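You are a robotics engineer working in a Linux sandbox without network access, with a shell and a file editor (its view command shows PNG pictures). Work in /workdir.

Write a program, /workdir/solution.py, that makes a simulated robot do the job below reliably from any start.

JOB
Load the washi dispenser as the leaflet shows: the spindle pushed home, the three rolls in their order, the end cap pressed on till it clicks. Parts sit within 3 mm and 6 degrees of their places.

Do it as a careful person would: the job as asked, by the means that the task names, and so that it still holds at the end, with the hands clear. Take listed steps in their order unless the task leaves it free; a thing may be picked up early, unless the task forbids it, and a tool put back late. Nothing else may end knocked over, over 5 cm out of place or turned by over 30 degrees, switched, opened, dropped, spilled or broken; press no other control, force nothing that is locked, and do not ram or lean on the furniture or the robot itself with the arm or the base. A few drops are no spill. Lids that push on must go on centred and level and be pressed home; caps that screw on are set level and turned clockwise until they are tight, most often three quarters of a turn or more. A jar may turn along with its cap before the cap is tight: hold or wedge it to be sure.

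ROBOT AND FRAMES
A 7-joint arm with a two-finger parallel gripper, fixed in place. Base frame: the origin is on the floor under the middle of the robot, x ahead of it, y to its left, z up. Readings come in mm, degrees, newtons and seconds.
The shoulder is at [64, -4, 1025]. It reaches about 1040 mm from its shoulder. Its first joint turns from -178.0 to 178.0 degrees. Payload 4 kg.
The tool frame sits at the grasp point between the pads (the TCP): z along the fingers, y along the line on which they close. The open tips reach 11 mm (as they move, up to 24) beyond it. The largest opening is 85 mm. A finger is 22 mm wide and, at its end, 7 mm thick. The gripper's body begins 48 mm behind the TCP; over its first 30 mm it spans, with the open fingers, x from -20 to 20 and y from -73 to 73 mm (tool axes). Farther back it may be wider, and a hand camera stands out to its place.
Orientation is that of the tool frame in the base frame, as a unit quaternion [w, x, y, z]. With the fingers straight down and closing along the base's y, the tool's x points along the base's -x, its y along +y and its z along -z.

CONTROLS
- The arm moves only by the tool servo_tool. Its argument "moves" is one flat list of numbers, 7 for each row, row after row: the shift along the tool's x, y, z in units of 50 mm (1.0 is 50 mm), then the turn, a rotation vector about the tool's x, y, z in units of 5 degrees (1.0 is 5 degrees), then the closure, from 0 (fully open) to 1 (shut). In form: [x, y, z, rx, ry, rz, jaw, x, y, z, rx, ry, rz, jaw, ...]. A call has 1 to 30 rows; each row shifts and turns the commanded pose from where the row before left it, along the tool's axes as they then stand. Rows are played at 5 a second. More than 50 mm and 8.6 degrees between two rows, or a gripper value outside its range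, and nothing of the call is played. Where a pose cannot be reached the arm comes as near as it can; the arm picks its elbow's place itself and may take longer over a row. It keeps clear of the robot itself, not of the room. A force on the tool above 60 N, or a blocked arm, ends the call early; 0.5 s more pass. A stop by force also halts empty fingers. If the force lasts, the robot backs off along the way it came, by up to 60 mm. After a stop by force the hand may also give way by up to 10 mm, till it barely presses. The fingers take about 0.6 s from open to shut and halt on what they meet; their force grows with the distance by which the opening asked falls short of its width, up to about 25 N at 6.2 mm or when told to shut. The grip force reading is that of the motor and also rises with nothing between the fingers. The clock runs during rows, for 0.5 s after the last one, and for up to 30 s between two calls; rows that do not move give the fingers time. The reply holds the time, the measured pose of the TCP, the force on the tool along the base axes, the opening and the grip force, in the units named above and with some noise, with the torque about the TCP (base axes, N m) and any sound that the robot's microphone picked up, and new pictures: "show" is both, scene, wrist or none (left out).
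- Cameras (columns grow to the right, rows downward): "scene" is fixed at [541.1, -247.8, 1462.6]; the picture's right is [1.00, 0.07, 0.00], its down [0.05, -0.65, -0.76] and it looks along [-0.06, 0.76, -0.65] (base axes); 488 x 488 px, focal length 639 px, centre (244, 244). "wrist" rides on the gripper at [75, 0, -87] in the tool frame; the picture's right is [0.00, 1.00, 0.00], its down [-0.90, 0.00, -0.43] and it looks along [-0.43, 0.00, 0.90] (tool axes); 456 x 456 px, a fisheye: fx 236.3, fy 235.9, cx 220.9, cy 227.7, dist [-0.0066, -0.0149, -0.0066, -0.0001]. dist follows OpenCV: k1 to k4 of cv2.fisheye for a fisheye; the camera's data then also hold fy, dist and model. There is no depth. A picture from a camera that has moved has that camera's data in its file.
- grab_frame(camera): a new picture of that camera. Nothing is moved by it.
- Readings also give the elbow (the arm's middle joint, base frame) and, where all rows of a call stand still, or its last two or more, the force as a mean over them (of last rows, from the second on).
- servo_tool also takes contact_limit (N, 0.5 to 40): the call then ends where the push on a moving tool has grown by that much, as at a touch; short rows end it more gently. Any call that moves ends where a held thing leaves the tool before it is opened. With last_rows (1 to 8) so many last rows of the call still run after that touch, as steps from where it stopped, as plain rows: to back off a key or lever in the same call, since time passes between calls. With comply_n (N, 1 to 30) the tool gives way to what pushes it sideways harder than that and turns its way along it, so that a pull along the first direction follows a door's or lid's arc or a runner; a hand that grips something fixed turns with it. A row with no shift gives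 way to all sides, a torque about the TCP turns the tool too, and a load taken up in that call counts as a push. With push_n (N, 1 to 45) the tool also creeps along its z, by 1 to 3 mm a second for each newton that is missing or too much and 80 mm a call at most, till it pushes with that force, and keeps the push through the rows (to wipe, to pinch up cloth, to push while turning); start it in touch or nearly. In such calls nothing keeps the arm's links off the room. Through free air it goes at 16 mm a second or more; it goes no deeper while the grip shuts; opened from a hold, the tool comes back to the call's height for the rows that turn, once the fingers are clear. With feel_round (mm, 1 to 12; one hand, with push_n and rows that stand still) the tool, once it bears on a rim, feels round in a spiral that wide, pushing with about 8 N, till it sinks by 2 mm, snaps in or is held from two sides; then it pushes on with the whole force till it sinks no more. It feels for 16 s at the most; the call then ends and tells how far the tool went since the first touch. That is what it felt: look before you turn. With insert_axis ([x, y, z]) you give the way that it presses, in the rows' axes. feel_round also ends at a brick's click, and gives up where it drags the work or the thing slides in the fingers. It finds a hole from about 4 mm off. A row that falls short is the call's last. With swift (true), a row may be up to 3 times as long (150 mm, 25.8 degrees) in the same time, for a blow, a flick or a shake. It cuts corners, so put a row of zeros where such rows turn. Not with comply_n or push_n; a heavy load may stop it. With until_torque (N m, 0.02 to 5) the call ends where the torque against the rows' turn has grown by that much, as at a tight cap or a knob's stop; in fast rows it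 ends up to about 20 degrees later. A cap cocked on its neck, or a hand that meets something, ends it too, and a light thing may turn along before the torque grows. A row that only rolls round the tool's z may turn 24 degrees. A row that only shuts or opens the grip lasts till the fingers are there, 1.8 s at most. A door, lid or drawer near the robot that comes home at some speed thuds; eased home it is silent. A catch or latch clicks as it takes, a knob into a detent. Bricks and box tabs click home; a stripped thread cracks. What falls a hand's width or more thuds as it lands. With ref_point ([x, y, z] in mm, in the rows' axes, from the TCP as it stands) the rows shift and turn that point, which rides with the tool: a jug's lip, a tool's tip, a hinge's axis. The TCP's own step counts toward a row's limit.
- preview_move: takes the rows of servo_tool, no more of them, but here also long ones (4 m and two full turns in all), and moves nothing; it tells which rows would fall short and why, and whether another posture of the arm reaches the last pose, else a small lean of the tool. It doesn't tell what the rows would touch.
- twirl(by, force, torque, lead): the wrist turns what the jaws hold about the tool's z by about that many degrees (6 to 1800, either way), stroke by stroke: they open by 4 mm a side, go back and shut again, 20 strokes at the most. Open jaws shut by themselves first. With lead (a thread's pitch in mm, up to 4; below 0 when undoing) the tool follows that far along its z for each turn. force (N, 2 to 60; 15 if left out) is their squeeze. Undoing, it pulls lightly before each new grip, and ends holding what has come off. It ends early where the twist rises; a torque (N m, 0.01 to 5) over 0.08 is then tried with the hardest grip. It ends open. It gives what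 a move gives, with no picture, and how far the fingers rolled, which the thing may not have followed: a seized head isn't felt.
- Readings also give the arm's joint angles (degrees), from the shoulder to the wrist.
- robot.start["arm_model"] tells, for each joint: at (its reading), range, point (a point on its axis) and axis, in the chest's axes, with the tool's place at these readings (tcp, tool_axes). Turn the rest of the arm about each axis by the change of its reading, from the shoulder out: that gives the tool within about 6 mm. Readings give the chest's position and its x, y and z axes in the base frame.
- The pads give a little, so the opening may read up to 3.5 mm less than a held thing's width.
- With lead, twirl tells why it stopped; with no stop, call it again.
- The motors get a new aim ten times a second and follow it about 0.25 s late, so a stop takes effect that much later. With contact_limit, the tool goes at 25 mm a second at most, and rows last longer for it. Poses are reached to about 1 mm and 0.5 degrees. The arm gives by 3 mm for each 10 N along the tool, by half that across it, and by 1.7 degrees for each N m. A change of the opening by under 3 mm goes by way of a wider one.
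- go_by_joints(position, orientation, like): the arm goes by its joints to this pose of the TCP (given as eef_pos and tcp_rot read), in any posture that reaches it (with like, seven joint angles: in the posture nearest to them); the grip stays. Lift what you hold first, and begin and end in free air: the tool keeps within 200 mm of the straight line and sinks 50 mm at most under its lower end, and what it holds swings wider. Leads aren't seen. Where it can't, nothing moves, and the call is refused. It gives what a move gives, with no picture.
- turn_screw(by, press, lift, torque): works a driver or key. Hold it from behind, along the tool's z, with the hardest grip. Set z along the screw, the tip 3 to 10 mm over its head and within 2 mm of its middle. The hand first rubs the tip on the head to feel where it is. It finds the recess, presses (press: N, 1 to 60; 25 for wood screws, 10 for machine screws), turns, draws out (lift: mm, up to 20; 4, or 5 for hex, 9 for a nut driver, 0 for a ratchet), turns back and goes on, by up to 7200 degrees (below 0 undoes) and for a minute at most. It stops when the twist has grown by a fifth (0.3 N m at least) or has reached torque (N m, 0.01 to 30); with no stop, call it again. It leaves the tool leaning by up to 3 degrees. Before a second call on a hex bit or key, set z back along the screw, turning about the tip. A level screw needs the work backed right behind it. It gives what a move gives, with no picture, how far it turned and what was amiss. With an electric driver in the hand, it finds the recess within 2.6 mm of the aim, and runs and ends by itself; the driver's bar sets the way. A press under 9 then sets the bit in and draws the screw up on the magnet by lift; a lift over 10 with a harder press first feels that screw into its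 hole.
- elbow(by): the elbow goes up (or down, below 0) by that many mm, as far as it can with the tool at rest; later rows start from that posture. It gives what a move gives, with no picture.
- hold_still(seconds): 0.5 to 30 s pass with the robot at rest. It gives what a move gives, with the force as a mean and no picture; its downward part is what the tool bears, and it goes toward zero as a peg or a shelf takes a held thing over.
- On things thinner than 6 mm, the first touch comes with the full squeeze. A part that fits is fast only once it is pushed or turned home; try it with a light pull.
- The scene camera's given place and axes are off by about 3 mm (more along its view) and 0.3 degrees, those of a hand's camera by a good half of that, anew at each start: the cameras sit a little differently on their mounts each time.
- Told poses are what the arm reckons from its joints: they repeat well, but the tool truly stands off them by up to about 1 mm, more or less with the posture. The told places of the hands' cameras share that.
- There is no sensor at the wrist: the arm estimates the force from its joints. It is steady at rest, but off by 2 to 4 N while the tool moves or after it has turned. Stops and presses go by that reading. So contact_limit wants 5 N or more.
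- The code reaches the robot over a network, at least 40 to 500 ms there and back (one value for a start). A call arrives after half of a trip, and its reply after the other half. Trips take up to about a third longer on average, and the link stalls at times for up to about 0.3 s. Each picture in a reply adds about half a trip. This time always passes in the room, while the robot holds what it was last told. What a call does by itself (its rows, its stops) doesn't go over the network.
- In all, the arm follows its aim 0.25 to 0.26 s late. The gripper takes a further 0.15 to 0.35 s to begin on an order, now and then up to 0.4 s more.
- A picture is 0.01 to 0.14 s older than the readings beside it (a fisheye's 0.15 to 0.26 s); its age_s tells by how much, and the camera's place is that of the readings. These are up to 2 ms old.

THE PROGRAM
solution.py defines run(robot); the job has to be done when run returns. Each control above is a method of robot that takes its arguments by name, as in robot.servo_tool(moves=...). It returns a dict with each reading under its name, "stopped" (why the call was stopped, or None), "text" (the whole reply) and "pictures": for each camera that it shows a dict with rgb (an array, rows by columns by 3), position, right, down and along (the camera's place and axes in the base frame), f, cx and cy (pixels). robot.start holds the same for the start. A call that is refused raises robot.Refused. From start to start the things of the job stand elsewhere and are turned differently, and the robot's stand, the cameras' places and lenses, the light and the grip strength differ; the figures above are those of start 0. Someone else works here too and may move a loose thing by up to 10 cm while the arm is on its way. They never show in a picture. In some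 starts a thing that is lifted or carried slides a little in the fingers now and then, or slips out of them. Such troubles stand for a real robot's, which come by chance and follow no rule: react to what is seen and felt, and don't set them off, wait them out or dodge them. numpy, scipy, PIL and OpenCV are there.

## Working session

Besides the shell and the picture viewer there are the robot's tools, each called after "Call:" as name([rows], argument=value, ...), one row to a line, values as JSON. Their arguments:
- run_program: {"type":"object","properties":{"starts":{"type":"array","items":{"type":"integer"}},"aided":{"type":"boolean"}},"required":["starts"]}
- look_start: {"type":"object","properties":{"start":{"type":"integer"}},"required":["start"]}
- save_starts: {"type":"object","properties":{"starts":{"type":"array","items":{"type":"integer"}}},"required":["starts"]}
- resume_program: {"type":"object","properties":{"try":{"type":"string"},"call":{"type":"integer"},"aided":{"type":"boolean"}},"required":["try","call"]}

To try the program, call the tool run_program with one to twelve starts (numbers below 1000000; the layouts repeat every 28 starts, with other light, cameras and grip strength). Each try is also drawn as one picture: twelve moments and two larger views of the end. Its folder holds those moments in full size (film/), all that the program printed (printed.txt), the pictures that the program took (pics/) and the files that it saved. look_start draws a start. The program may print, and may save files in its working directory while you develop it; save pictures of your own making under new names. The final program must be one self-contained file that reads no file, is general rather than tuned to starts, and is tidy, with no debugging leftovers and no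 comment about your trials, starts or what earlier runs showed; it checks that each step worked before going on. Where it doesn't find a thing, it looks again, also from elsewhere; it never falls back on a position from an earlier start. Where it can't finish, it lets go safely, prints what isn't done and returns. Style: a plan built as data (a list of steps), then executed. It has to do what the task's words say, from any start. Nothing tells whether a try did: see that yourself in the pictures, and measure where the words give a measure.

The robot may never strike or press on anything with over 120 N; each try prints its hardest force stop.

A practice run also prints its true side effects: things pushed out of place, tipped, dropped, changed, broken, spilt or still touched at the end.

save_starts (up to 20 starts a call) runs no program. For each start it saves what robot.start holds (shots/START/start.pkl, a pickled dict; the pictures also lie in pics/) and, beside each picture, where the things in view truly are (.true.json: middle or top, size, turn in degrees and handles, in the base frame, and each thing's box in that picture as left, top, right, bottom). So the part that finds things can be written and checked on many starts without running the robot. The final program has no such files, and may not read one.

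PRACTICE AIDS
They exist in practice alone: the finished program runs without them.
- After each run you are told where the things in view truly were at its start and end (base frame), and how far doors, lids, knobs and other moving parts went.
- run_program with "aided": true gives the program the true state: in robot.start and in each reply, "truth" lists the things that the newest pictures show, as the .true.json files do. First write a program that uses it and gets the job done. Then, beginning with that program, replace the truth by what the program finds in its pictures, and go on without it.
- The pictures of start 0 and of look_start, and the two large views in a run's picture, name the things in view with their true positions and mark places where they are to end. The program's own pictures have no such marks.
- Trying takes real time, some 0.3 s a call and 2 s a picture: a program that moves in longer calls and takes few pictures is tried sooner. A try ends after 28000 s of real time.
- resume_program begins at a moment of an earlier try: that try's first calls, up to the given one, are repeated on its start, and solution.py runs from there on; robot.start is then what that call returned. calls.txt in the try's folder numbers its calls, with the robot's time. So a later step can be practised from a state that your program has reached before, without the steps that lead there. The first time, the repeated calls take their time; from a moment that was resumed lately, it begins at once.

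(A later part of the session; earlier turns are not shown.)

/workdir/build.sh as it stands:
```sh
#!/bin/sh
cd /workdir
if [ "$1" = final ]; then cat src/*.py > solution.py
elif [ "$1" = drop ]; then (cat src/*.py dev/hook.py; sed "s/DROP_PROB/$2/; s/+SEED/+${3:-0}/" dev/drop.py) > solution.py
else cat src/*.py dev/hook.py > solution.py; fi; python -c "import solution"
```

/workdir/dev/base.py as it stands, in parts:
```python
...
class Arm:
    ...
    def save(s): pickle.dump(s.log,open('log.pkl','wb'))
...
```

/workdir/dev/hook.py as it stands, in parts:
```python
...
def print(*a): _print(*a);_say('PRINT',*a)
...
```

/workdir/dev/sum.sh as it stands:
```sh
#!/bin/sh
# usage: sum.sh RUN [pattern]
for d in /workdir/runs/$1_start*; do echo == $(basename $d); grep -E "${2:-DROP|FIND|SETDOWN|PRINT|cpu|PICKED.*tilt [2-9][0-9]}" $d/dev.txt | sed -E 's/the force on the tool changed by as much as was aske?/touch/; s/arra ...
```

Call:
run_program(starts=[3024,3027,3048,3049,3050,3051,3030,3035,3041,3045])

```text
start 3024: the program ran to its end; ended at 333 s after 180 calls; force stops 0; side effects: none; picture: runs/026_start3024/film.png
truly, at the start (base frame, mm): washi dispenser middle [455.0, 570.0, 780.0], turned 76.0 degrees; wooden spindle middle [719.0, 250.0, 760.0], turned 37.0 degrees; pink washi roll middle [614.0, 457.0, 767.0], turned -137.0 degrees; green washi roll middle [585.0, 356.0, 767.0], turned 38.0 degrees; purple washi roll middle [551.0, 399.0, 767.0], turned 38.0 degrees; end cap middle [650.0, 416.0, 767.0], turned 43.0 degrees; spindle rest middle [723.0, 246.0, 745.0], turned -53.0 degrees; roll rest middle [569.0, 378.0, 745.0], turned -52.0 degrees; diary middle [691.0, -251.0, 1184.0], turned -135.0 degrees
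truly, at the end (base frame, mm): washi dispenser middle [454.0, 568.0, 780.0], turned 77.0 degrees; wooden spindle middle [440.0, 565.0, 797.0], turned -29.0 degrees; pink washi roll middle [438.0, 555.0, 796.0], turned -29.0 degrees; green washi roll middle [441.0, 569.0, 796.0], turned -29.0 degrees; purple washi roll middle [445.0, 584.0, 796.0], turned -33.0 degrees; end cap middle [449.0, 601.0, 796.0], turned -19.0 degrees; purple bead middle [292.0, 637.0, 757.0], turned -45.0 degrees; knurled end knob middle [332.0, 677.0, 758.0], turned -135.0 degrees; gold spacer middle [259.0, 670.0, 754.0], turned -45.0 degrees; green bead middle [299.0, 709.0, 757.0], turned -45.0 degrees; bead board middle [279.0, 689.0, 748.0], turned -45.0 degrees; heart bead middle [227.0, 702.0, 760.0], turned -45.0 degrees; gold spacer middle [266.0, 742.0, 754.0], turned -45.0 degrees; leaflet middle [639.0, 639.0, 883.0], turned -45.0 degrees; roll rest middle [570.0, 379.0, 745.0], turned -52.0 degrees; roll rest middle [632.0, 437.0, 745.0], turned -47.0 degrees
The dispenser is loaded.

start 3027: the program ran to its end; ended at 319 s after 182 calls; force stops 0; side effects: none; picture: runs/026_start3027/film.png
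truly, at the start (base frame, mm): washi dispenser middle [427.0, 545.0, 780.0], turned 141.0 degrees; wooden spindle middle [741.0, 174.0, 760.0], turned 59.0 degrees; pink washi roll middle [597.0, 408.0, 767.0], turned -148.0 degrees; green washi roll middle [597.0, 230.0, 767.0], turned 66.0 degrees; purple washi roll middle [546.0, 252.0, 767.0], turned 66.0 degrees; end cap middle [624.0, 360.0, 767.0], turned 31.0 degrees; roll rest middle [572.0, 242.0, 745.0], turned -24.0 degrees; roll rest middle [611.0, 384.0, 745.0], turned -58.0 degrees; spindle rest middle [747.0, 172.0, 745.0], turned -31.0 degrees
truly, at the end (base frame, mm): washi dispenser middle [427.0, 545.0, 780.0], turned 141.0 degrees; pink washi roll middle [432.0, 525.0, 797.0], turned -71.0 degrees; green washi roll middle [420.0, 534.0, 796.0], turned 40.0 degrees; purple washi roll middle [409.0, 543.0, 796.0], turned 44.0 degrees; end cap middle [395.0, 554.0, 796.0], turned 38.0 degrees; purple bead middle [292.0, 566.0, 757.0], turned -45.0 degrees; knurled end knob middle [332.0, 606.0, 758.0], turned -135.0 degrees; gold spacer middle [259.0, 599.0, 754.0], turned -45.0 degrees; green bead middle [299.0, 639.0, 757.0], turned -45.0 degrees; bead board middle [279.0, 619.0, 748.0], turned -45.0 degrees; heart bead middle [227.0, 631.0, 760.0], turned -45.0 degrees; gold spacer middle [266.0, 671.0, 754.0], turned -45.0 degrees; leaflet middle [638.0, 557.0, 883.0], turned -44.0 degrees; marble pen holder middle [184.0, 735.0, 762.0], turned -45.0 degrees; roll rest middle [611.0, 384.0, 745.0], turned -58.0 degrees; leaflet middle [328.0, 879.0, 883.0], turned -45.0 degrees
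The dispenser is loaded.

start 3048: the program ran to its end; ended at 308 s after 178 calls; force stops 0; side effects: none; picture: runs/026_start3048/film.png
truly, at the start (base frame, mm): washi dispenser middle [513.0, 315.0, 780.0], turned -147.0 degrees; wooden spindle middle [765.0, 138.0, 760.0], turned 46.0 degrees; pink washi roll middle [663.0, 243.0, 767.0], turned -151.0 degrees; green washi roll middle [664.0, 51.0, 767.0], turned 41.0 degrees; purple washi roll middle [628.0, 93.0, 767.0], turned 41.0 degrees; end cap middle [688.0, 194.0, 767.0], turned 29.0 degrees; purple bead middle [363.0, 425.0, 757.0], turned -45.0 degrees; gold spacer middle [330.0, 457.0, 754.0], turned -45.0 degrees; heart bead middle [298.0, 490.0, 760.0], turned -45.0 degrees; knurled end knob middle [402.0, 465.0, 758.0], turned -135.0 degrees; bead board middle [350.0, 477.0, 748.0], turned -45.0 degrees; green bead middle [370.0, 497.0, 757.0], turned -45.0 degrees; gold spacer middle [337.0, 530.0, 754.0], turned -45.0 degrees; marble pen holder middle [255.0, 594.0, 762.0], turned -45.0 degrees; leaflet middle [689.0, 401.0, 883.0], turned -48.0 degrees; leaflet middle [399.0, 738.0, 883.0], turned -45.0 degrees
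truly, at the end (base frame, mm): washi dispenser middle [458.0, 287.0, 780.0], turned -139.0 degrees; pink washi roll middle [479.0, 288.0, 797.0], turned 119.0 degrees; green washi roll middle [467.0, 278.0, 796.0], turned 121.0 degrees; purple washi roll middle [456.0, 268.0, 796.0], turned 117.0 degrees; end cap middle [443.0, 257.0, 796.0], turned -9.0 degrees; roll rest middle [675.0, 218.0, 745.0], turned -60.0 degrees; roll rest middle [647.0, 74.0, 745.0], turned -49.0 degrees; leaflet middle [689.0, 401.0, 883.0], turned -48.0 degrees; purple bead middle [363.0, 425.0, 757.0], turned -45.0 degrees; knurled end knob middle [402.0, 465.0, 758.0], turned -135.0 degrees; spindle rest middle [770.0, 134.0, 745.0], turned -44.0 degrees; gold spacer middle [330.0, 457.0, 754.0], turned -45.0 degrees; bead board middle [350.0, 477.0, 748.0], turned -45.0 degrees; green bead middle [370.0, 497.0, 757.0], turned -45.0 degrees; heart bead middle [298.0, 490.0, 760.0], turned -45.0 degrees; gold spacer middle [337.0, 530.0, 754.0], turned -45.0 degrees
The dispenser is loaded.

start 3049: the program ran to its end; ended at 320 s after 187 calls; force stops 0; side effects: none; picture: runs/026_start3049/film.png
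truly, at the start (base frame, mm): washi dispenser middle [483.0, 359.0, 780.0], turned -118.0 degrees; wooden spindle middle [671.0, 129.0, 760.0], turned 55.0 degrees; pink washi roll middle [679.0, 295.0, 767.0], turned -140.0 degrees; green washi roll middle [604.0, 234.0, 767.0], turned 81.0 degrees; purple washi roll middle [550.0, 243.0, 767.0], turned 81.0 degrees; end cap middle [713.0, 251.0, 767.0], turned 39.0 degrees; roll rest middle [577.0, 240.0, 745.0], turned -9.0 degrees; leaflet middle [705.0, 440.0, 883.0], turned -45.0 degrees; roll rest middle [696.0, 273.0, 745.0], turned -50.0 degrees; spindle rest middle [677.0, 126.0, 745.0], turned -35.0 degrees; purple bead middle [327.0, 531.0, 757.0], turned -45.0 degrees; knurled end knob middle [367.0, 571.0, 758.0], turned -135.0 degrees; gold spacer middle [295.0, 564.0, 754.0], turned -45.0 degrees; green bead middle [334.0, 603.0, 757.0], turned -45.0 degrees; bead board middle [315.0, 583.0, 748.0], turned -45.0 degrees
truly, at the end (base frame, mm): washi dispenser middle [483.0, 359.0, 780.0], turned -118.0 degrees; wooden spindle middle [497.0, 359.0, 797.0], turned -18.0 degrees; pink washi roll middle [502.0, 368.0, 797.0], turned 133.0 degrees; green washi roll middle [495.0, 355.0, 796.0], turned 142.0 degrees; purple washi roll middle [488.0, 341.0, 796.0], turned 142.0 degrees; end cap middle [480.0, 326.0, 796.0], turned -9.0 degrees; purple bead middle [327.0, 531.0, 757.0], turned -45.0 degrees; knurled end knob middle [367.0, 571.0, 758.0], turned -135.0 degrees; leaflet middle [705.0, 440.0, 883.0], turned -45.0 degrees; green bead middle [334.0, 603.0, 757.0], turned -45.0 degrees; gold spacer middle [295.0, 564.0, 754.0], turned -45.0 degrees; bead board middle [315.0, 583.0,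 748.0], turned -45.0 degrees; roll rest middle [577.0, 241.0, 745.0], turned -9.0 degrees; heart bead middle [262.0, 596.0, 760.0], turned -45.0 degrees; gold spacer middle [302.0, 636.0, 754.0], turned -45.0 degrees; roll rest middle [697.0, 274.0, 745.0], turned -51.0 degrees
The dispenser is loaded.

start 3050: the program ran to its end; ended at 311 s after 179 calls; force stops 0; side effects: none; picture: runs/026_start3050/film.png
truly, at the start (base frame, mm): washi dispenser middle [493.0, 419.0, 780.0], turned -131.0 degrees; wooden spindle middle [706.0, 88.0, 760.0], turned 9.0 degrees; pink washi roll middle [633.0, 340.0, 767.0], turned -159.0 degrees; green washi roll middle [620.0, 154.0, 767.0], turned 53.0 degrees; purple washi roll middle [576.0, 187.0, 767.0], turned 53.0 degrees; end cap middle [651.0, 288.0, 767.0], turned 20.0 degrees; roll rest middle [599.0, 172.0, 745.0], turned -37.0 degrees; spindle rest middle [707.0, 82.0, 745.0], turned -81.0 degrees; roll rest middle [642.0, 314.0, 745.0], turned -69.0 degrees
truly, at the end (base frame, mm): washi dispenser middle [494.0, 419.0, 780.0], turned -131.0 degrees; wooden spindle middle [508.0, 416.0, 797.0], turned 77.0 degrees; pink washi roll middle [514.0, 423.0, 796.0], turned 134.0 degrees; green washi roll middle [504.0, 412.0, 796.0], turned 129.0 degrees; purple washi roll middle [495.0, 401.0, 796.0], turned 128.0 degrees; end cap middle [483.0, 387.0, 796.0], turned 125.0 degrees; purple bead middle [292.0, 496.0, 757.0], turned -45.0 degrees; knurled end knob middle [332.0, 535.0, 758.0], turned -135.0 degrees; green bead middle [299.0, 568.0, 757.0], turned -45.0 degrees; gold spacer middle [259.0, 528.0, 754.0], turned -45.0 degrees; leaflet middle [647.0, 494.0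, 883.0], turned -45.0 degrees; bead board middle [279.0, 548.0, 748.0], turned -45.0 degrees; heart bead middle [227.0, 561.0, 760.0], turned -45.0 degrees; gold spacer middle [266.0, 600.0, 754.0], turned -45.0 degrees; roll rest middle [641.0, 313.0, 745.0], turned -69.0 degrees; roll rest middle [600.0, 172.0, 745.0], turned -37.0 degrees
The dispenser is loaded.

start 3051: the program ran to its end; ended at 363 s after 187 calls; force stops 0; side effects: none; picture: runs/026_start3051/film.png
truly, at the start (base frame, mm): washi dispenser middle [497.0, 385.0, 780.0], turned -120.0 degrees; wooden spindle middle [631.0, 109.0, 760.0], turned 42.0 degrees; pink washi roll middle [693.0, 242.0, 767.0], turned -133.0 degrees; green washi roll middle [587.0, 248.0, 767.0], turned 13.0 degrees; purple washi roll middle [575.0, 302.0, 767.0], turned 13.0 degrees; end cap middle [732.0, 203.0, 767.0], turned 47.0 degrees; spindle rest middle [635.0, 105.0, 745.0], turned -48.0 degrees; roll rest middle [582.0, 275.0, 745.0], turned -77.0 degrees; roll rest middle [712.0, 222.0, 745.0], turned -43.0 degrees
truly, at the end (base frame, mm): washi dispenser middle [497.0, 385.0, 780.0], turned -120.0 degrees; wooden spindle middle [511.0, 385.0, 797.0], turned -23.0 degrees; pink washi roll middle [516.0, 394.0, 796.0], turned -22.0 degrees; green washi roll middle [509.0, 380.0, 796.0], turned -16.0 degrees; purple washi roll middle [501.0, 367.0, 796.0], turned 0.0 degrees; end cap middle [492.0, 352.0, 796.0], turned 137.0 degrees; knurled end knob middle [367.0, 500.0, 758.0], turned -135.0 degrees; purple bead middle [327.0, 460.0, 757.0], turned -45.0 degrees; green bead middle [334.0, 532.0, 757.0], turned -45.0 degrees; leaflet middle [687.0, 445.0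, 883.0], turned -45.0 degrees; bead board middle [315.0, 513.0, 748.0], turned -45.0 degrees; gold spacer middle [295.0, 493.0, 754.0], turned -45.0 degrees; gold spacer middle [302.0, 565.0, 754.0], turned -45.0 degrees; heart bead middle [262.0, 525.0, 760.0], turned -45.0 degrees; roll rest middle [581.0, 275.0, 745.0], turned -77.0 degrees; leaflet middle [363.0, 773.0, 883.0], turned -45.0 degrees
The dispenser is loaded.

start 3030: the program ran to its end; ended at 737 s after 313 calls; force stops 0; side effects: none; picture: runs/026_start3030/film.png
truly, at the start (base frame, mm): washi dispenser middle [483.0, 323.0, 780.0], turned -66.0 degrees; wooden spindle middle [820.0, 111.0, 760.0], turned 40.0 degrees; pink washi roll middle [595.0, 243.0, 767.0], turned -138.0 degrees; green washi roll middle [675.0, 80.0, 767.0], turned 47.0 degrees; purple washi roll middle [635.0, 117.0, 767.0], turned 47.0 degrees; end cap middle [630.0, 201.0, 767.0], turned 42.0 degrees; roll rest middle [656.0, 99.0, 745.0], turned -43.0 degrees; roll rest middle [612.0, 222.0, 745.0], turned -48.0 degrees
truly, at the end (base frame, mm): washi dispenser middle [483.0, 323.0, 780.0], turned -66.0 degrees; wooden spindle middle [491.0, 334.0, 797.0], turned -168.0 degrees; pink washi roll middle [488.0, 343.0, 797.0], turned -167.0 degrees; purple washi roll middle [635.0, 117.0, 767.0], turned 48.0 degrees; end cap middle [630.0, 201.0, 767.0], turned 42.0 degrees; marble pen holder middle [254.0, 594.0, 762.0], turned -45.0 degrees; heart bead middle [298.0, 490.0, 760.0], turned -45.0 degrees; gold spacer middle [337.0, 530.0, 754.0], turned -45.0 degrees; gold spacer middle [330.0, 458.0, 754.0], turned -45.0 degrees; green bead middle [370.0, 497.0, 757.0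], turned -45.0 degrees; bead board middle [350.0, 477.0, 748.0], turned -45.0 degrees; leaflet middle [398.0, 738.0, 883.0], turned -45.0 degrees; purple bead middle [363.0, 425.0, 757.0], turned -45.0 degrees; knurled end knob middle [402.0, 465.0, 758.0], turned -135.0 degrees; pen barrel middle [130.0, 697.0, 761.0], turned 135.0 degrees; pen rest middle [109.0, 718.0, 750.0], turned -45.0 degrees
green roll: the arm did not get there (stopped in row 10: the held thing left the tool; the commanded pose is now the measured one)
green roll: the green roll is nowhere to be seen
green roll: the green roll is nowhere to be seen
green roll: the green roll is nowhere to be seen
green roll: the green roll is nowhere to be seen
green roll: the green roll is nowhere to be seen
green roll: the green roll is nowhere to be seen
green roll: the green roll is nowhere to be seen
Not loaded: green roll, purple roll, end cap

start 3035: the program ran to its end; ended at 294 s after 181 calls; force stops 0; side effects: none; picture: runs/026_start3035/film.png
truly, at the start (base frame, mm): washi dispenser middle [478.0, 278.0, 780.0], turned 15.0 degrees; wooden spindle middle [745.0, -37.0, 760.0], turned 37.0 degrees; pink washi roll middle [669.0, 182.0, 767.0], turned -132.0 degrees; green washi roll middle [655.0, 91.0, 767.0], turned 43.0 degrees; purple washi roll middle [618.0, 131.0, 767.0], turned 43.0 degrees; end cap middle [709.0, 144.0, 767.0], turned 48.0 degrees; purple bead middle [327.0, 390.0, 757.0], turned -45.0 degrees; gold spacer middle [295.0, 422.0, 754.0], turned -45.0 degrees; heart bead middle [262.0, 455.0, 760.0], turned -45.0 degrees; knurled end knob middle [367.0, 429.0, 758.0], turned -135.0 degrees; bead board middle [315.0, 442.0, 748.0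], turned -45.0 degrees; green bead middle [334.0, 462.0, 757.0], turned -45.0 degrees; gold spacer middle [302.0, 494.0, 754.0], turned -45.0 degrees; marble pen holder middle [219.0, 559.0, 762.0], turned -45.0 degrees; leaflet middle [363.0, 703.0, 883.0], turned -45.0 degrees; leaflet middle [673.0, 363.0, 883.0], turned -45.0 degrees
truly, at the end (base frame, mm): washi dispenser middle [477.0, 278.0, 780.0], turned 15.0 degrees; wooden spindle middle [467.0, 288.0, 797.0], turned -132.0 degrees; pink washi roll middle [458.0, 286.0, 796.0], turned -131.0 degrees; green washi roll middle [472.0, 289.0, 796.0], turned 135.0 degrees; purple washi roll middle [487.0, 293.0, 796.0], turned 136.0 degrees; end cap middle [504.0, 298.0, 796.0], turned -93.0 degrees; leaflet middle [673.0, 363.0, 883.0], turned -45.0 degrees; roll rest middle [636.0, 111.0, 745.0], turned -47.0 degrees; roll rest middle [689.0, 164.0, 745.0], turned -42.0 degrees; knurled end knob middle [367.0, 429.0, 758.0], turned -135.0 degrees; purple bead middle [327.0, 390.0, 757.0], turned -45.0 degrees; green bead middle [334.0, 462.0, 757.0], turned -45.0 degrees; gold spacer middle [295.0, 422.0, 754.0], turned -45.0 degrees; bead board middle [315.0, 442.0, 748.0], turned -45.0 degrees; spindle rest middle [749.0, -41.0, 745.0], turned -53.0 degrees; heart bead middle [262.0, 455.0, 760.0], turned -45.0 degrees
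The dispenser is loaded.

start 3041: the program ran to its end; ended at 360 s after 195 calls; force stops 0; side effects: none; picture: runs/026_start3041/film.png
truly, at the start (base frame, mm): washi dispenser middle [509.0, 368.0, 780.0], turned 6.0 degrees; wooden spindle middle [833.0, 207.0, 760.0], turned 11.0 degrees; pink washi roll middle [600.0, 288.0, 767.0], turned -110.0 degrees; green washi roll middle [589.0, 134.0, 767.0], turned 10.0 degrees; purple washi roll middle [579.0, 188.0, 767.0], turned 10.0 degrees; end cap middle [651.0, 268.0, 767.0], turned 70.0 degrees; purple bead middle [292.0, 496.0, 757.0], turned -45.0 degrees; gold spacer middle [260.0, 528.0, 754.0], turned -45.0 degrees; heart bead middle [227.0, 561.0, 760.0], turned -45.0 degrees; knurled end knob middle [332.0, 535.0, 758.0], turned -135.0 degrees; bead board middle [279.0, 548.0, 748.0], turned -45.0 degrees; green bead middle [299.0, 568.0, 757.0], turned -45.0 degrees; gold spacer middle [267.0, 600.0, 754.0], turned -45.0 degrees; marble pen holder middle [184.0, 665.0, 762.0], turned -45.0 degrees
truly, at the end (base frame, mm): washi dispenser middle [507.0, 367.0, 780.0], turned 7.0 degrees; pink washi roll middle [489.0, 378.0, 797.0], turned -90.0 degrees; green washi roll middle [504.0, 380.0, 796.0], turned 146.0 degrees; purple washi roll middle [519.0, 381.0, 795.0], turned 145.0 degrees; end cap middle [536.0, 384.0, 796.0], turned -101.0 degrees; leaflet middle [675.0, 451.0, 883.0], turned -46.0 degrees; roll rest middle [626.0, 278.0, 745.0], turned -20.0 degrees; roll rest middle [584.0, 161.0, 745.0], turned -79.0 degrees; spindle rest middle [834.0, 201.0, 745.0], turned -79.0 degrees; knurled end knob middle [332.0, 535.0, 758.0], turned -135.0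 degrees; purple bead middle [292.0, 496.0, 757.0], turned -45.0 degrees; green bead middle [299.0, 568.0, 757.0], turned -45.0 degrees; gold spacer middle [260.0, 528.0, 754.0], turned -45.0 degrees; bead board middle [279.0, 548.0, 748.0], turned -45.0 degrees
spindle: it is 2.1 mm off its place
The dispenser is loaded.

start 3045: the program ran to its end; ended at 343 s after 183 calls; force stops 0; side effects: none; picture: runs/026_start3045/film.png
truly, at the start (base frame, mm): washi dispenser middle [481.0, 311.0, 780.0], turned 125.0 degrees; wooden spindle middle [668.0, 84.0, 760.0], turned 34.0 degrees; pink washi roll middle [635.0, 231.0, 767.0], turned -149.0 degrees; green washi roll middle [599.0, 142.0, 767.0], turned 66.0 degrees; purple washi roll middle [549.0, 164.0, 767.0], turned 66.0 degrees; end cap middle [662.0, 183.0, 767.0], turned 30.0 degrees; diary middle [656.0, -428.0, 1184.0], turned -135.0 degrees; diary middle [629.0, -454.0, 1180.0], turned -135.0 degrees; thick catalogue middle [697.0, -450.0, 896.0], turned -135.0 degrees; thick catalogue middle [661.0, -487.0, 896.0], turned -135.0 degrees; spindle rest middle [672.0, 80.0, 745.0], turned -56.0 degrees
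truly, at the end (base frame, mm): washi dispenser middle [481.0, 311.0, 780.0], turned 125.0 degrees; pink washi roll middle [481.0, 290.0, 797.0], turned 33.0 degrees; green washi roll middle [472.0, 302.0, 796.0], turned 10.0 degrees; purple washi roll middle [463.0, 314.0, 796.0], turned 8.0 degrees; end cap middle [453.0, 328.0, 796.0], turned 21.0 degrees; purple bead middle [257.0, 460.0, 757.0], turned -45.0 degrees; knurled end knob middle [296.0, 500.0, 758.0], turned -135.0 degrees; leaflet middle [613.0, 439.0, 883.0], turned -42.0 degrees; gold spacer middle [224.0, 493.0, 754.0], turned -45.0 degrees; green bead middle [264.0, 533.0, 757.0], turned -45.0 degrees; bead board middle [244.0, 513.0, 748.0], turned -45.0 degrees; roll rest middle [574.0, 153.0, 745.0], turned -24.0 degrees; heart bead middle [192.0, 525.0, 760.0], turned -45.0 degrees; roll rest middle [648.0, 207.0, 745.0], turned -59.0 degrees; gold spacer middle [231.0, 565.0, 754.0], turned -45.0 degrees; spindle rest middle [672.0, 80.0, 745.0], turned -56.0 degrees
The dispenser is loaded.
```

```bash
cd /workdir; dev/sum.sh 026 "FIND|SETDOWN|PRINT|MOVED"
```

```text
== 026_start3024
332.5 PRINT The dispenser is loaded.
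== 026_start3027
318.8 PRINT The dispenser is loaded.
== 026_start3030
240.2 PRINT green roll: the arm did not get there (stopped in row 10: the held thing left the tool; the commanded pose is now the measured one)
302.0 PRINT green roll: the green roll is nowhere to be seen
369.7 PRINT green roll: the green roll is nowhere to be seen
441.8 PRINT green roll: the green roll is nowhere to be seen
512.2 PRINT green roll: the green roll is nowhere to be seen
583.5 PRINT green roll: the green roll is nowhere to be seen
657.2 PRINT green roll: the green roll is nowhere to be seen
729.5 PRINT green roll: the green roll is nowhere to be seen
737.2 PRINT Not loaded: green roll, purple roll, end cap
== 026_start3035
294.0 PRINT The dispenser is loaded.
== 026_start3041
 94.9 PRINT spindle: it is 2.1 mm off its place
359.4 PRINT The dispenser is loaded.
== 026_start3045
343.1 PRINT The dispenser is loaded.
== 026_start3048
308.4 PRINT The dispenser is loaded.
== 026_start3049
319.7 PRINT The dispenser is loaded.
== 026_start3050
310.6 PRINT The dispenser is loaded.
== 026_start3051
362.6 PRINT The dispenser is loaded.
```

```bash
cd /workdir
f(){ sed -E 's/the force on the tool changed by as much as was aske?/touch/; s/ +/ /g; s/dispenser_stays dispenser/stays/' | cut -c1-150; }; awk '$1>225 && $1<305' runs/026_start3030/dev.txt | f; ls runs/026_start3030/film; grep -n -m3 -B3 "left the tool" runs/026_start3030/calls.txt | cut -c1-200
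```

```text
227.8 #30 measure green roll 1 [675.2 79.8 766.8] yaw 137.4 moved 1.3 sup 0.78 rate 0.70 col 0.88
237.5 PICKED green roll sense -1 tilt 1 pred [ 1. 64. 131.] w 37.6 q [ -6. 60. -31. 60. 27. 67. 116.]
240.2 stop: stopped in row 10: the held thing left the tool; the commanded pose is thud [ 0.1 0.7 -1.4]
240.2 PRINT green roll: the arm did not get there (stopped in row 10: the held thing left the tool; the commanded pose is now the measured one)
248.3 #31 measure dispenser 1 [483.4 351.6 797.1] yaw -66.6 moved 1.0 sup 0.88 rate 0.68 col 0.84
251.6 #32 measure dispenser 2 [483.6 351.6 797.5] yaw -66.6 moved 0.5 sup 0.84 rate 0.70 col 0.84
251.6 INSPECT green roll False true None q [ 14. 34. -27. 98. 19. 53. 64.]
274.1 #38 search purple roll 0.70[634 117 766] 0.70[634 117 767] 0.48[629 123 774]
274.1 #38 search end cap 0.68[629 200 767] 0.68[629 200 767] 0.68[629 201 768]
274.1 #38 search green roll 0.15[780 275 766] 0.12[789 276 755] 0.12[379 493 765]
302.0 #44 search purple roll 0.62[634 119 767] 0.62[634 119 768] 0.62[634 119 767]
302.0 #44 search end cap 0.61[630 202 767] 0.61[630 202 767] 0.58[629 203 768]
302.0 #44 search green roll 0.11[761 274 772] 0.10[775 283 751] 0.09[766 282 777]
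302.0 PRINT green roll: the green roll is nowhere to be seen
00_0s.png
01_23s.png
02_74s.png
03_108s.png
04_139s.png
05_175s.png
06_235s.png
07_301s.png
08_378s.png
09_476s.png
10_597s.png
11_737s.png
```

View /workdir/runs/026_start3030/film.png

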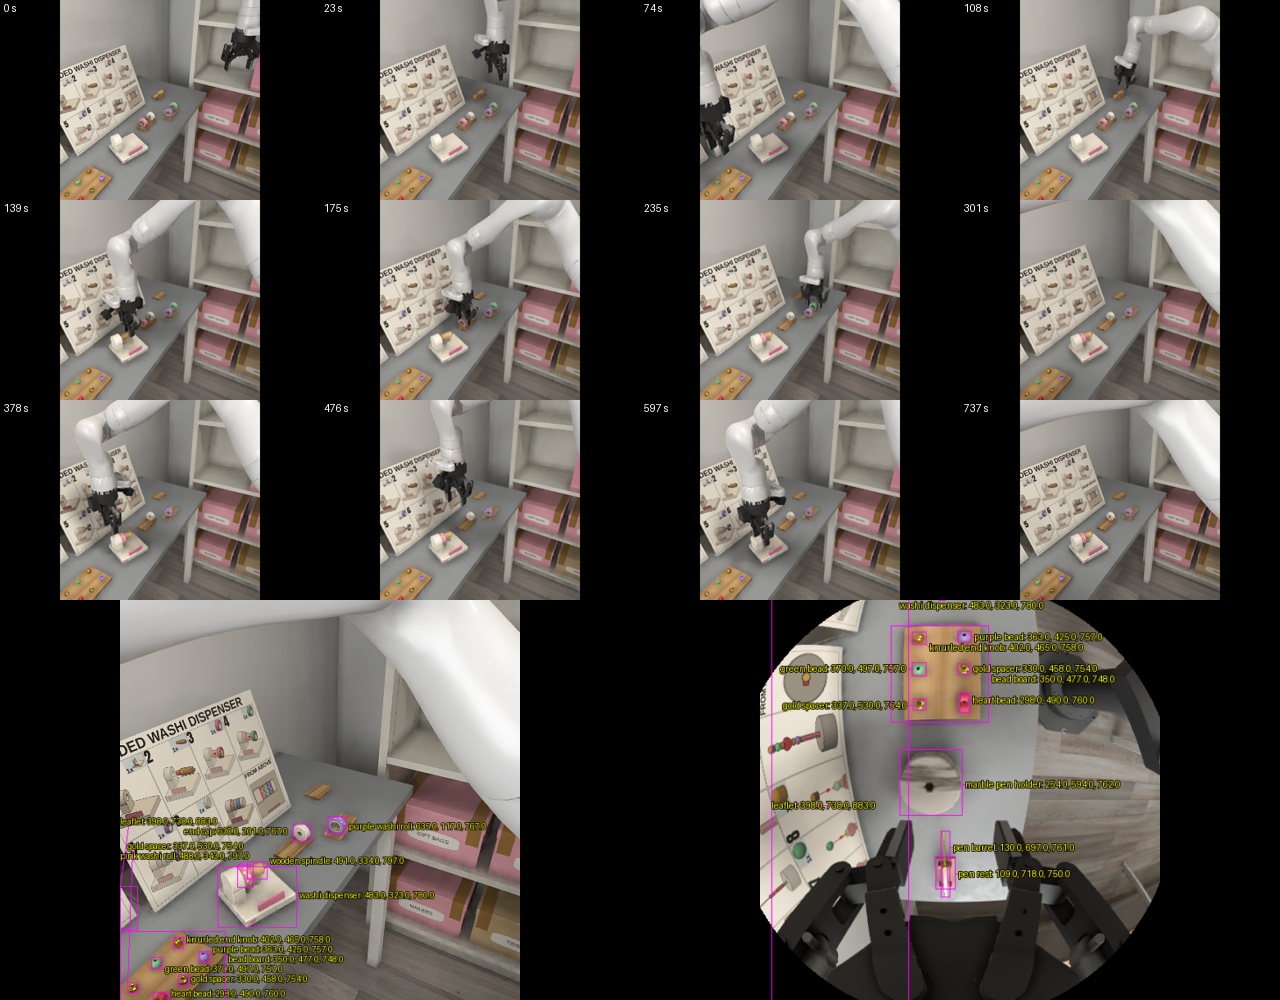

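```bash
cd /workdir; awk '{print}' runs/026_start3030/calls.txt | grep -nE " 23[6-9]\.| 24[0-9]\." | cut -c1-140; cat > solution.py <<'E'
def run(robot):
    def show(r):
        print(r["time_s"], r["eef_pos"], r.get("heard"), [t["centre"] for t in r.get("truth") or [] if t["name"] == "green washi roll"])
    show(robot.start)
    for _ in range(8):
        show(robot.servo_tool(moves=[0, 0, 0, 0, 0, 0, 1], show="both"))
E
```

```text
103:103 236.2 s servo_tool
104:104 237.5 s servo_tool
105:105 240.2 s servo_tool
106:106 241.5 s servo_tool
107:107 243.3 s servo_tool
108:108 244.6 s servo_tool
109:109 247.2 s servo_tool
110:110 248.3 s servo_tool
```

Call:
resume_program(try="runs/026_start3030", call=105, aided=true)

```text
start 3030: the program ran to its end; ended at 249 s after 8 calls; force stops 0; side effects: none; picture: runs/027_start3030/film.png
truly, at the start (base frame, mm): washi dispenser middle [483.0, 323.0, 780.0], turned -66.0 degrees; wooden spindle middle [820.0, 111.0, 760.0], turned 40.0 degrees; pink washi roll middle [595.0, 243.0, 767.0], turned -138.0 degrees; green washi roll middle [675.0, 80.0, 767.0], turned 47.0 degrees; purple washi roll middle [635.0, 117.0, 767.0], turned 47.0 degrees; end cap middle [630.0, 201.0, 767.0], turned 42.0 degrees; roll rest middle [656.0, 99.0, 745.0], turned -43.0 degrees; roll rest middle [612.0, 222.0, 745.0], turned -48.0 degrees
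truly, at the end (base frame, mm): washi dispenser middle [483.0, 323.0, 780.0], turned -66.0 degrees; wooden spindle middle [491.0, 334.0, 797.0], turned -168.0 degrees; pink washi roll middle [488.0, 343.0, 797.0], turned -167.0 degrees; purple washi roll middle [635.0, 117.0, 767.0], turned 48.0 degrees; end cap middle [630.0, 201.0, 767.0], turned 42.0 degrees; roll rest middle [656.0, 99.0, 745.0], turned -42.0 degrees; roll rest middle [612.0, 221.0, 745.0], turned -48.0 degrees; spindle rest middle [824.0, 107.0, 745.0], turned -50.0 degrees; leaflet middle [687.0, 398.0, 883.0], turned -48.0 degrees; purple bead middle [363.0, 425.0, 757.0], turned -45.0 degrees; knurled end knob middle [402.0, 465.0, 758.0], turned -135.0 degrees
240.2 [648.4, 157.4, 873.7] thud [[991.0, 254.0, 759.0]]
241.1 [649.4, 155.5, 873.9] None []
242.1 [649.4, 155.5, 873.8] None []
243.1 [649.4, 155.5, 873.9] None []
244.1 [649.4, 155.5, 873.8] None []
245.2 [649.4, 155.5, 873.8] None []
246.2 [649.4, 155.5, 873.8] None []
247.2 [649.4, 155.5, 873.8] None []
248.3 [649.4, 155.5, 873.8] None []
```

```bash
cd /workdir; ./build.sh; ls runs/027_start3030/pics | head; python - <<'E'
from PIL import Image
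import glob
f=sorted(glob.glob('runs/027_start3030/film/*.png'))
print(f)
im=[Image.open(x).convert('RGB').crop((150,130,488,400)).resize((676,540)) for x in (f[0],f[1])]
o=Image.new('RGB',(1352,540));[o.paste(x,(676*i,0)) for i,x in enumerate(im)];o.save('v/t44.png')
E
```

```text
132_scene.json
132_scene.png
132_wrist.json
132_wrist.png
133_scene.json
133_scene.png
133_wrist.json
133_wrist.png
134_scene.json
134_scene.png
['runs/027_start3030/film/00_0s.png', 'runs/027_start3030/film/01_17s.png', 'runs/027_start3030/film/02_50s.png', 'runs/027_start3030/film/03_80s.png', 'runs/027_start3030/film/04_108s.png', 'runs/027_start3030/film/05_132s.png', 'runs/027_start3030/film/06_165s.png', 'runs/027_start3030/film/07_196s.png', 'runs/027_start3030/film/08_235s.png', 'runs/027_start3030/film/09_243s.png', 'runs/027_start3030/film/10_246s.png', 'runs/027_start3030/film/11_249s.png']
```

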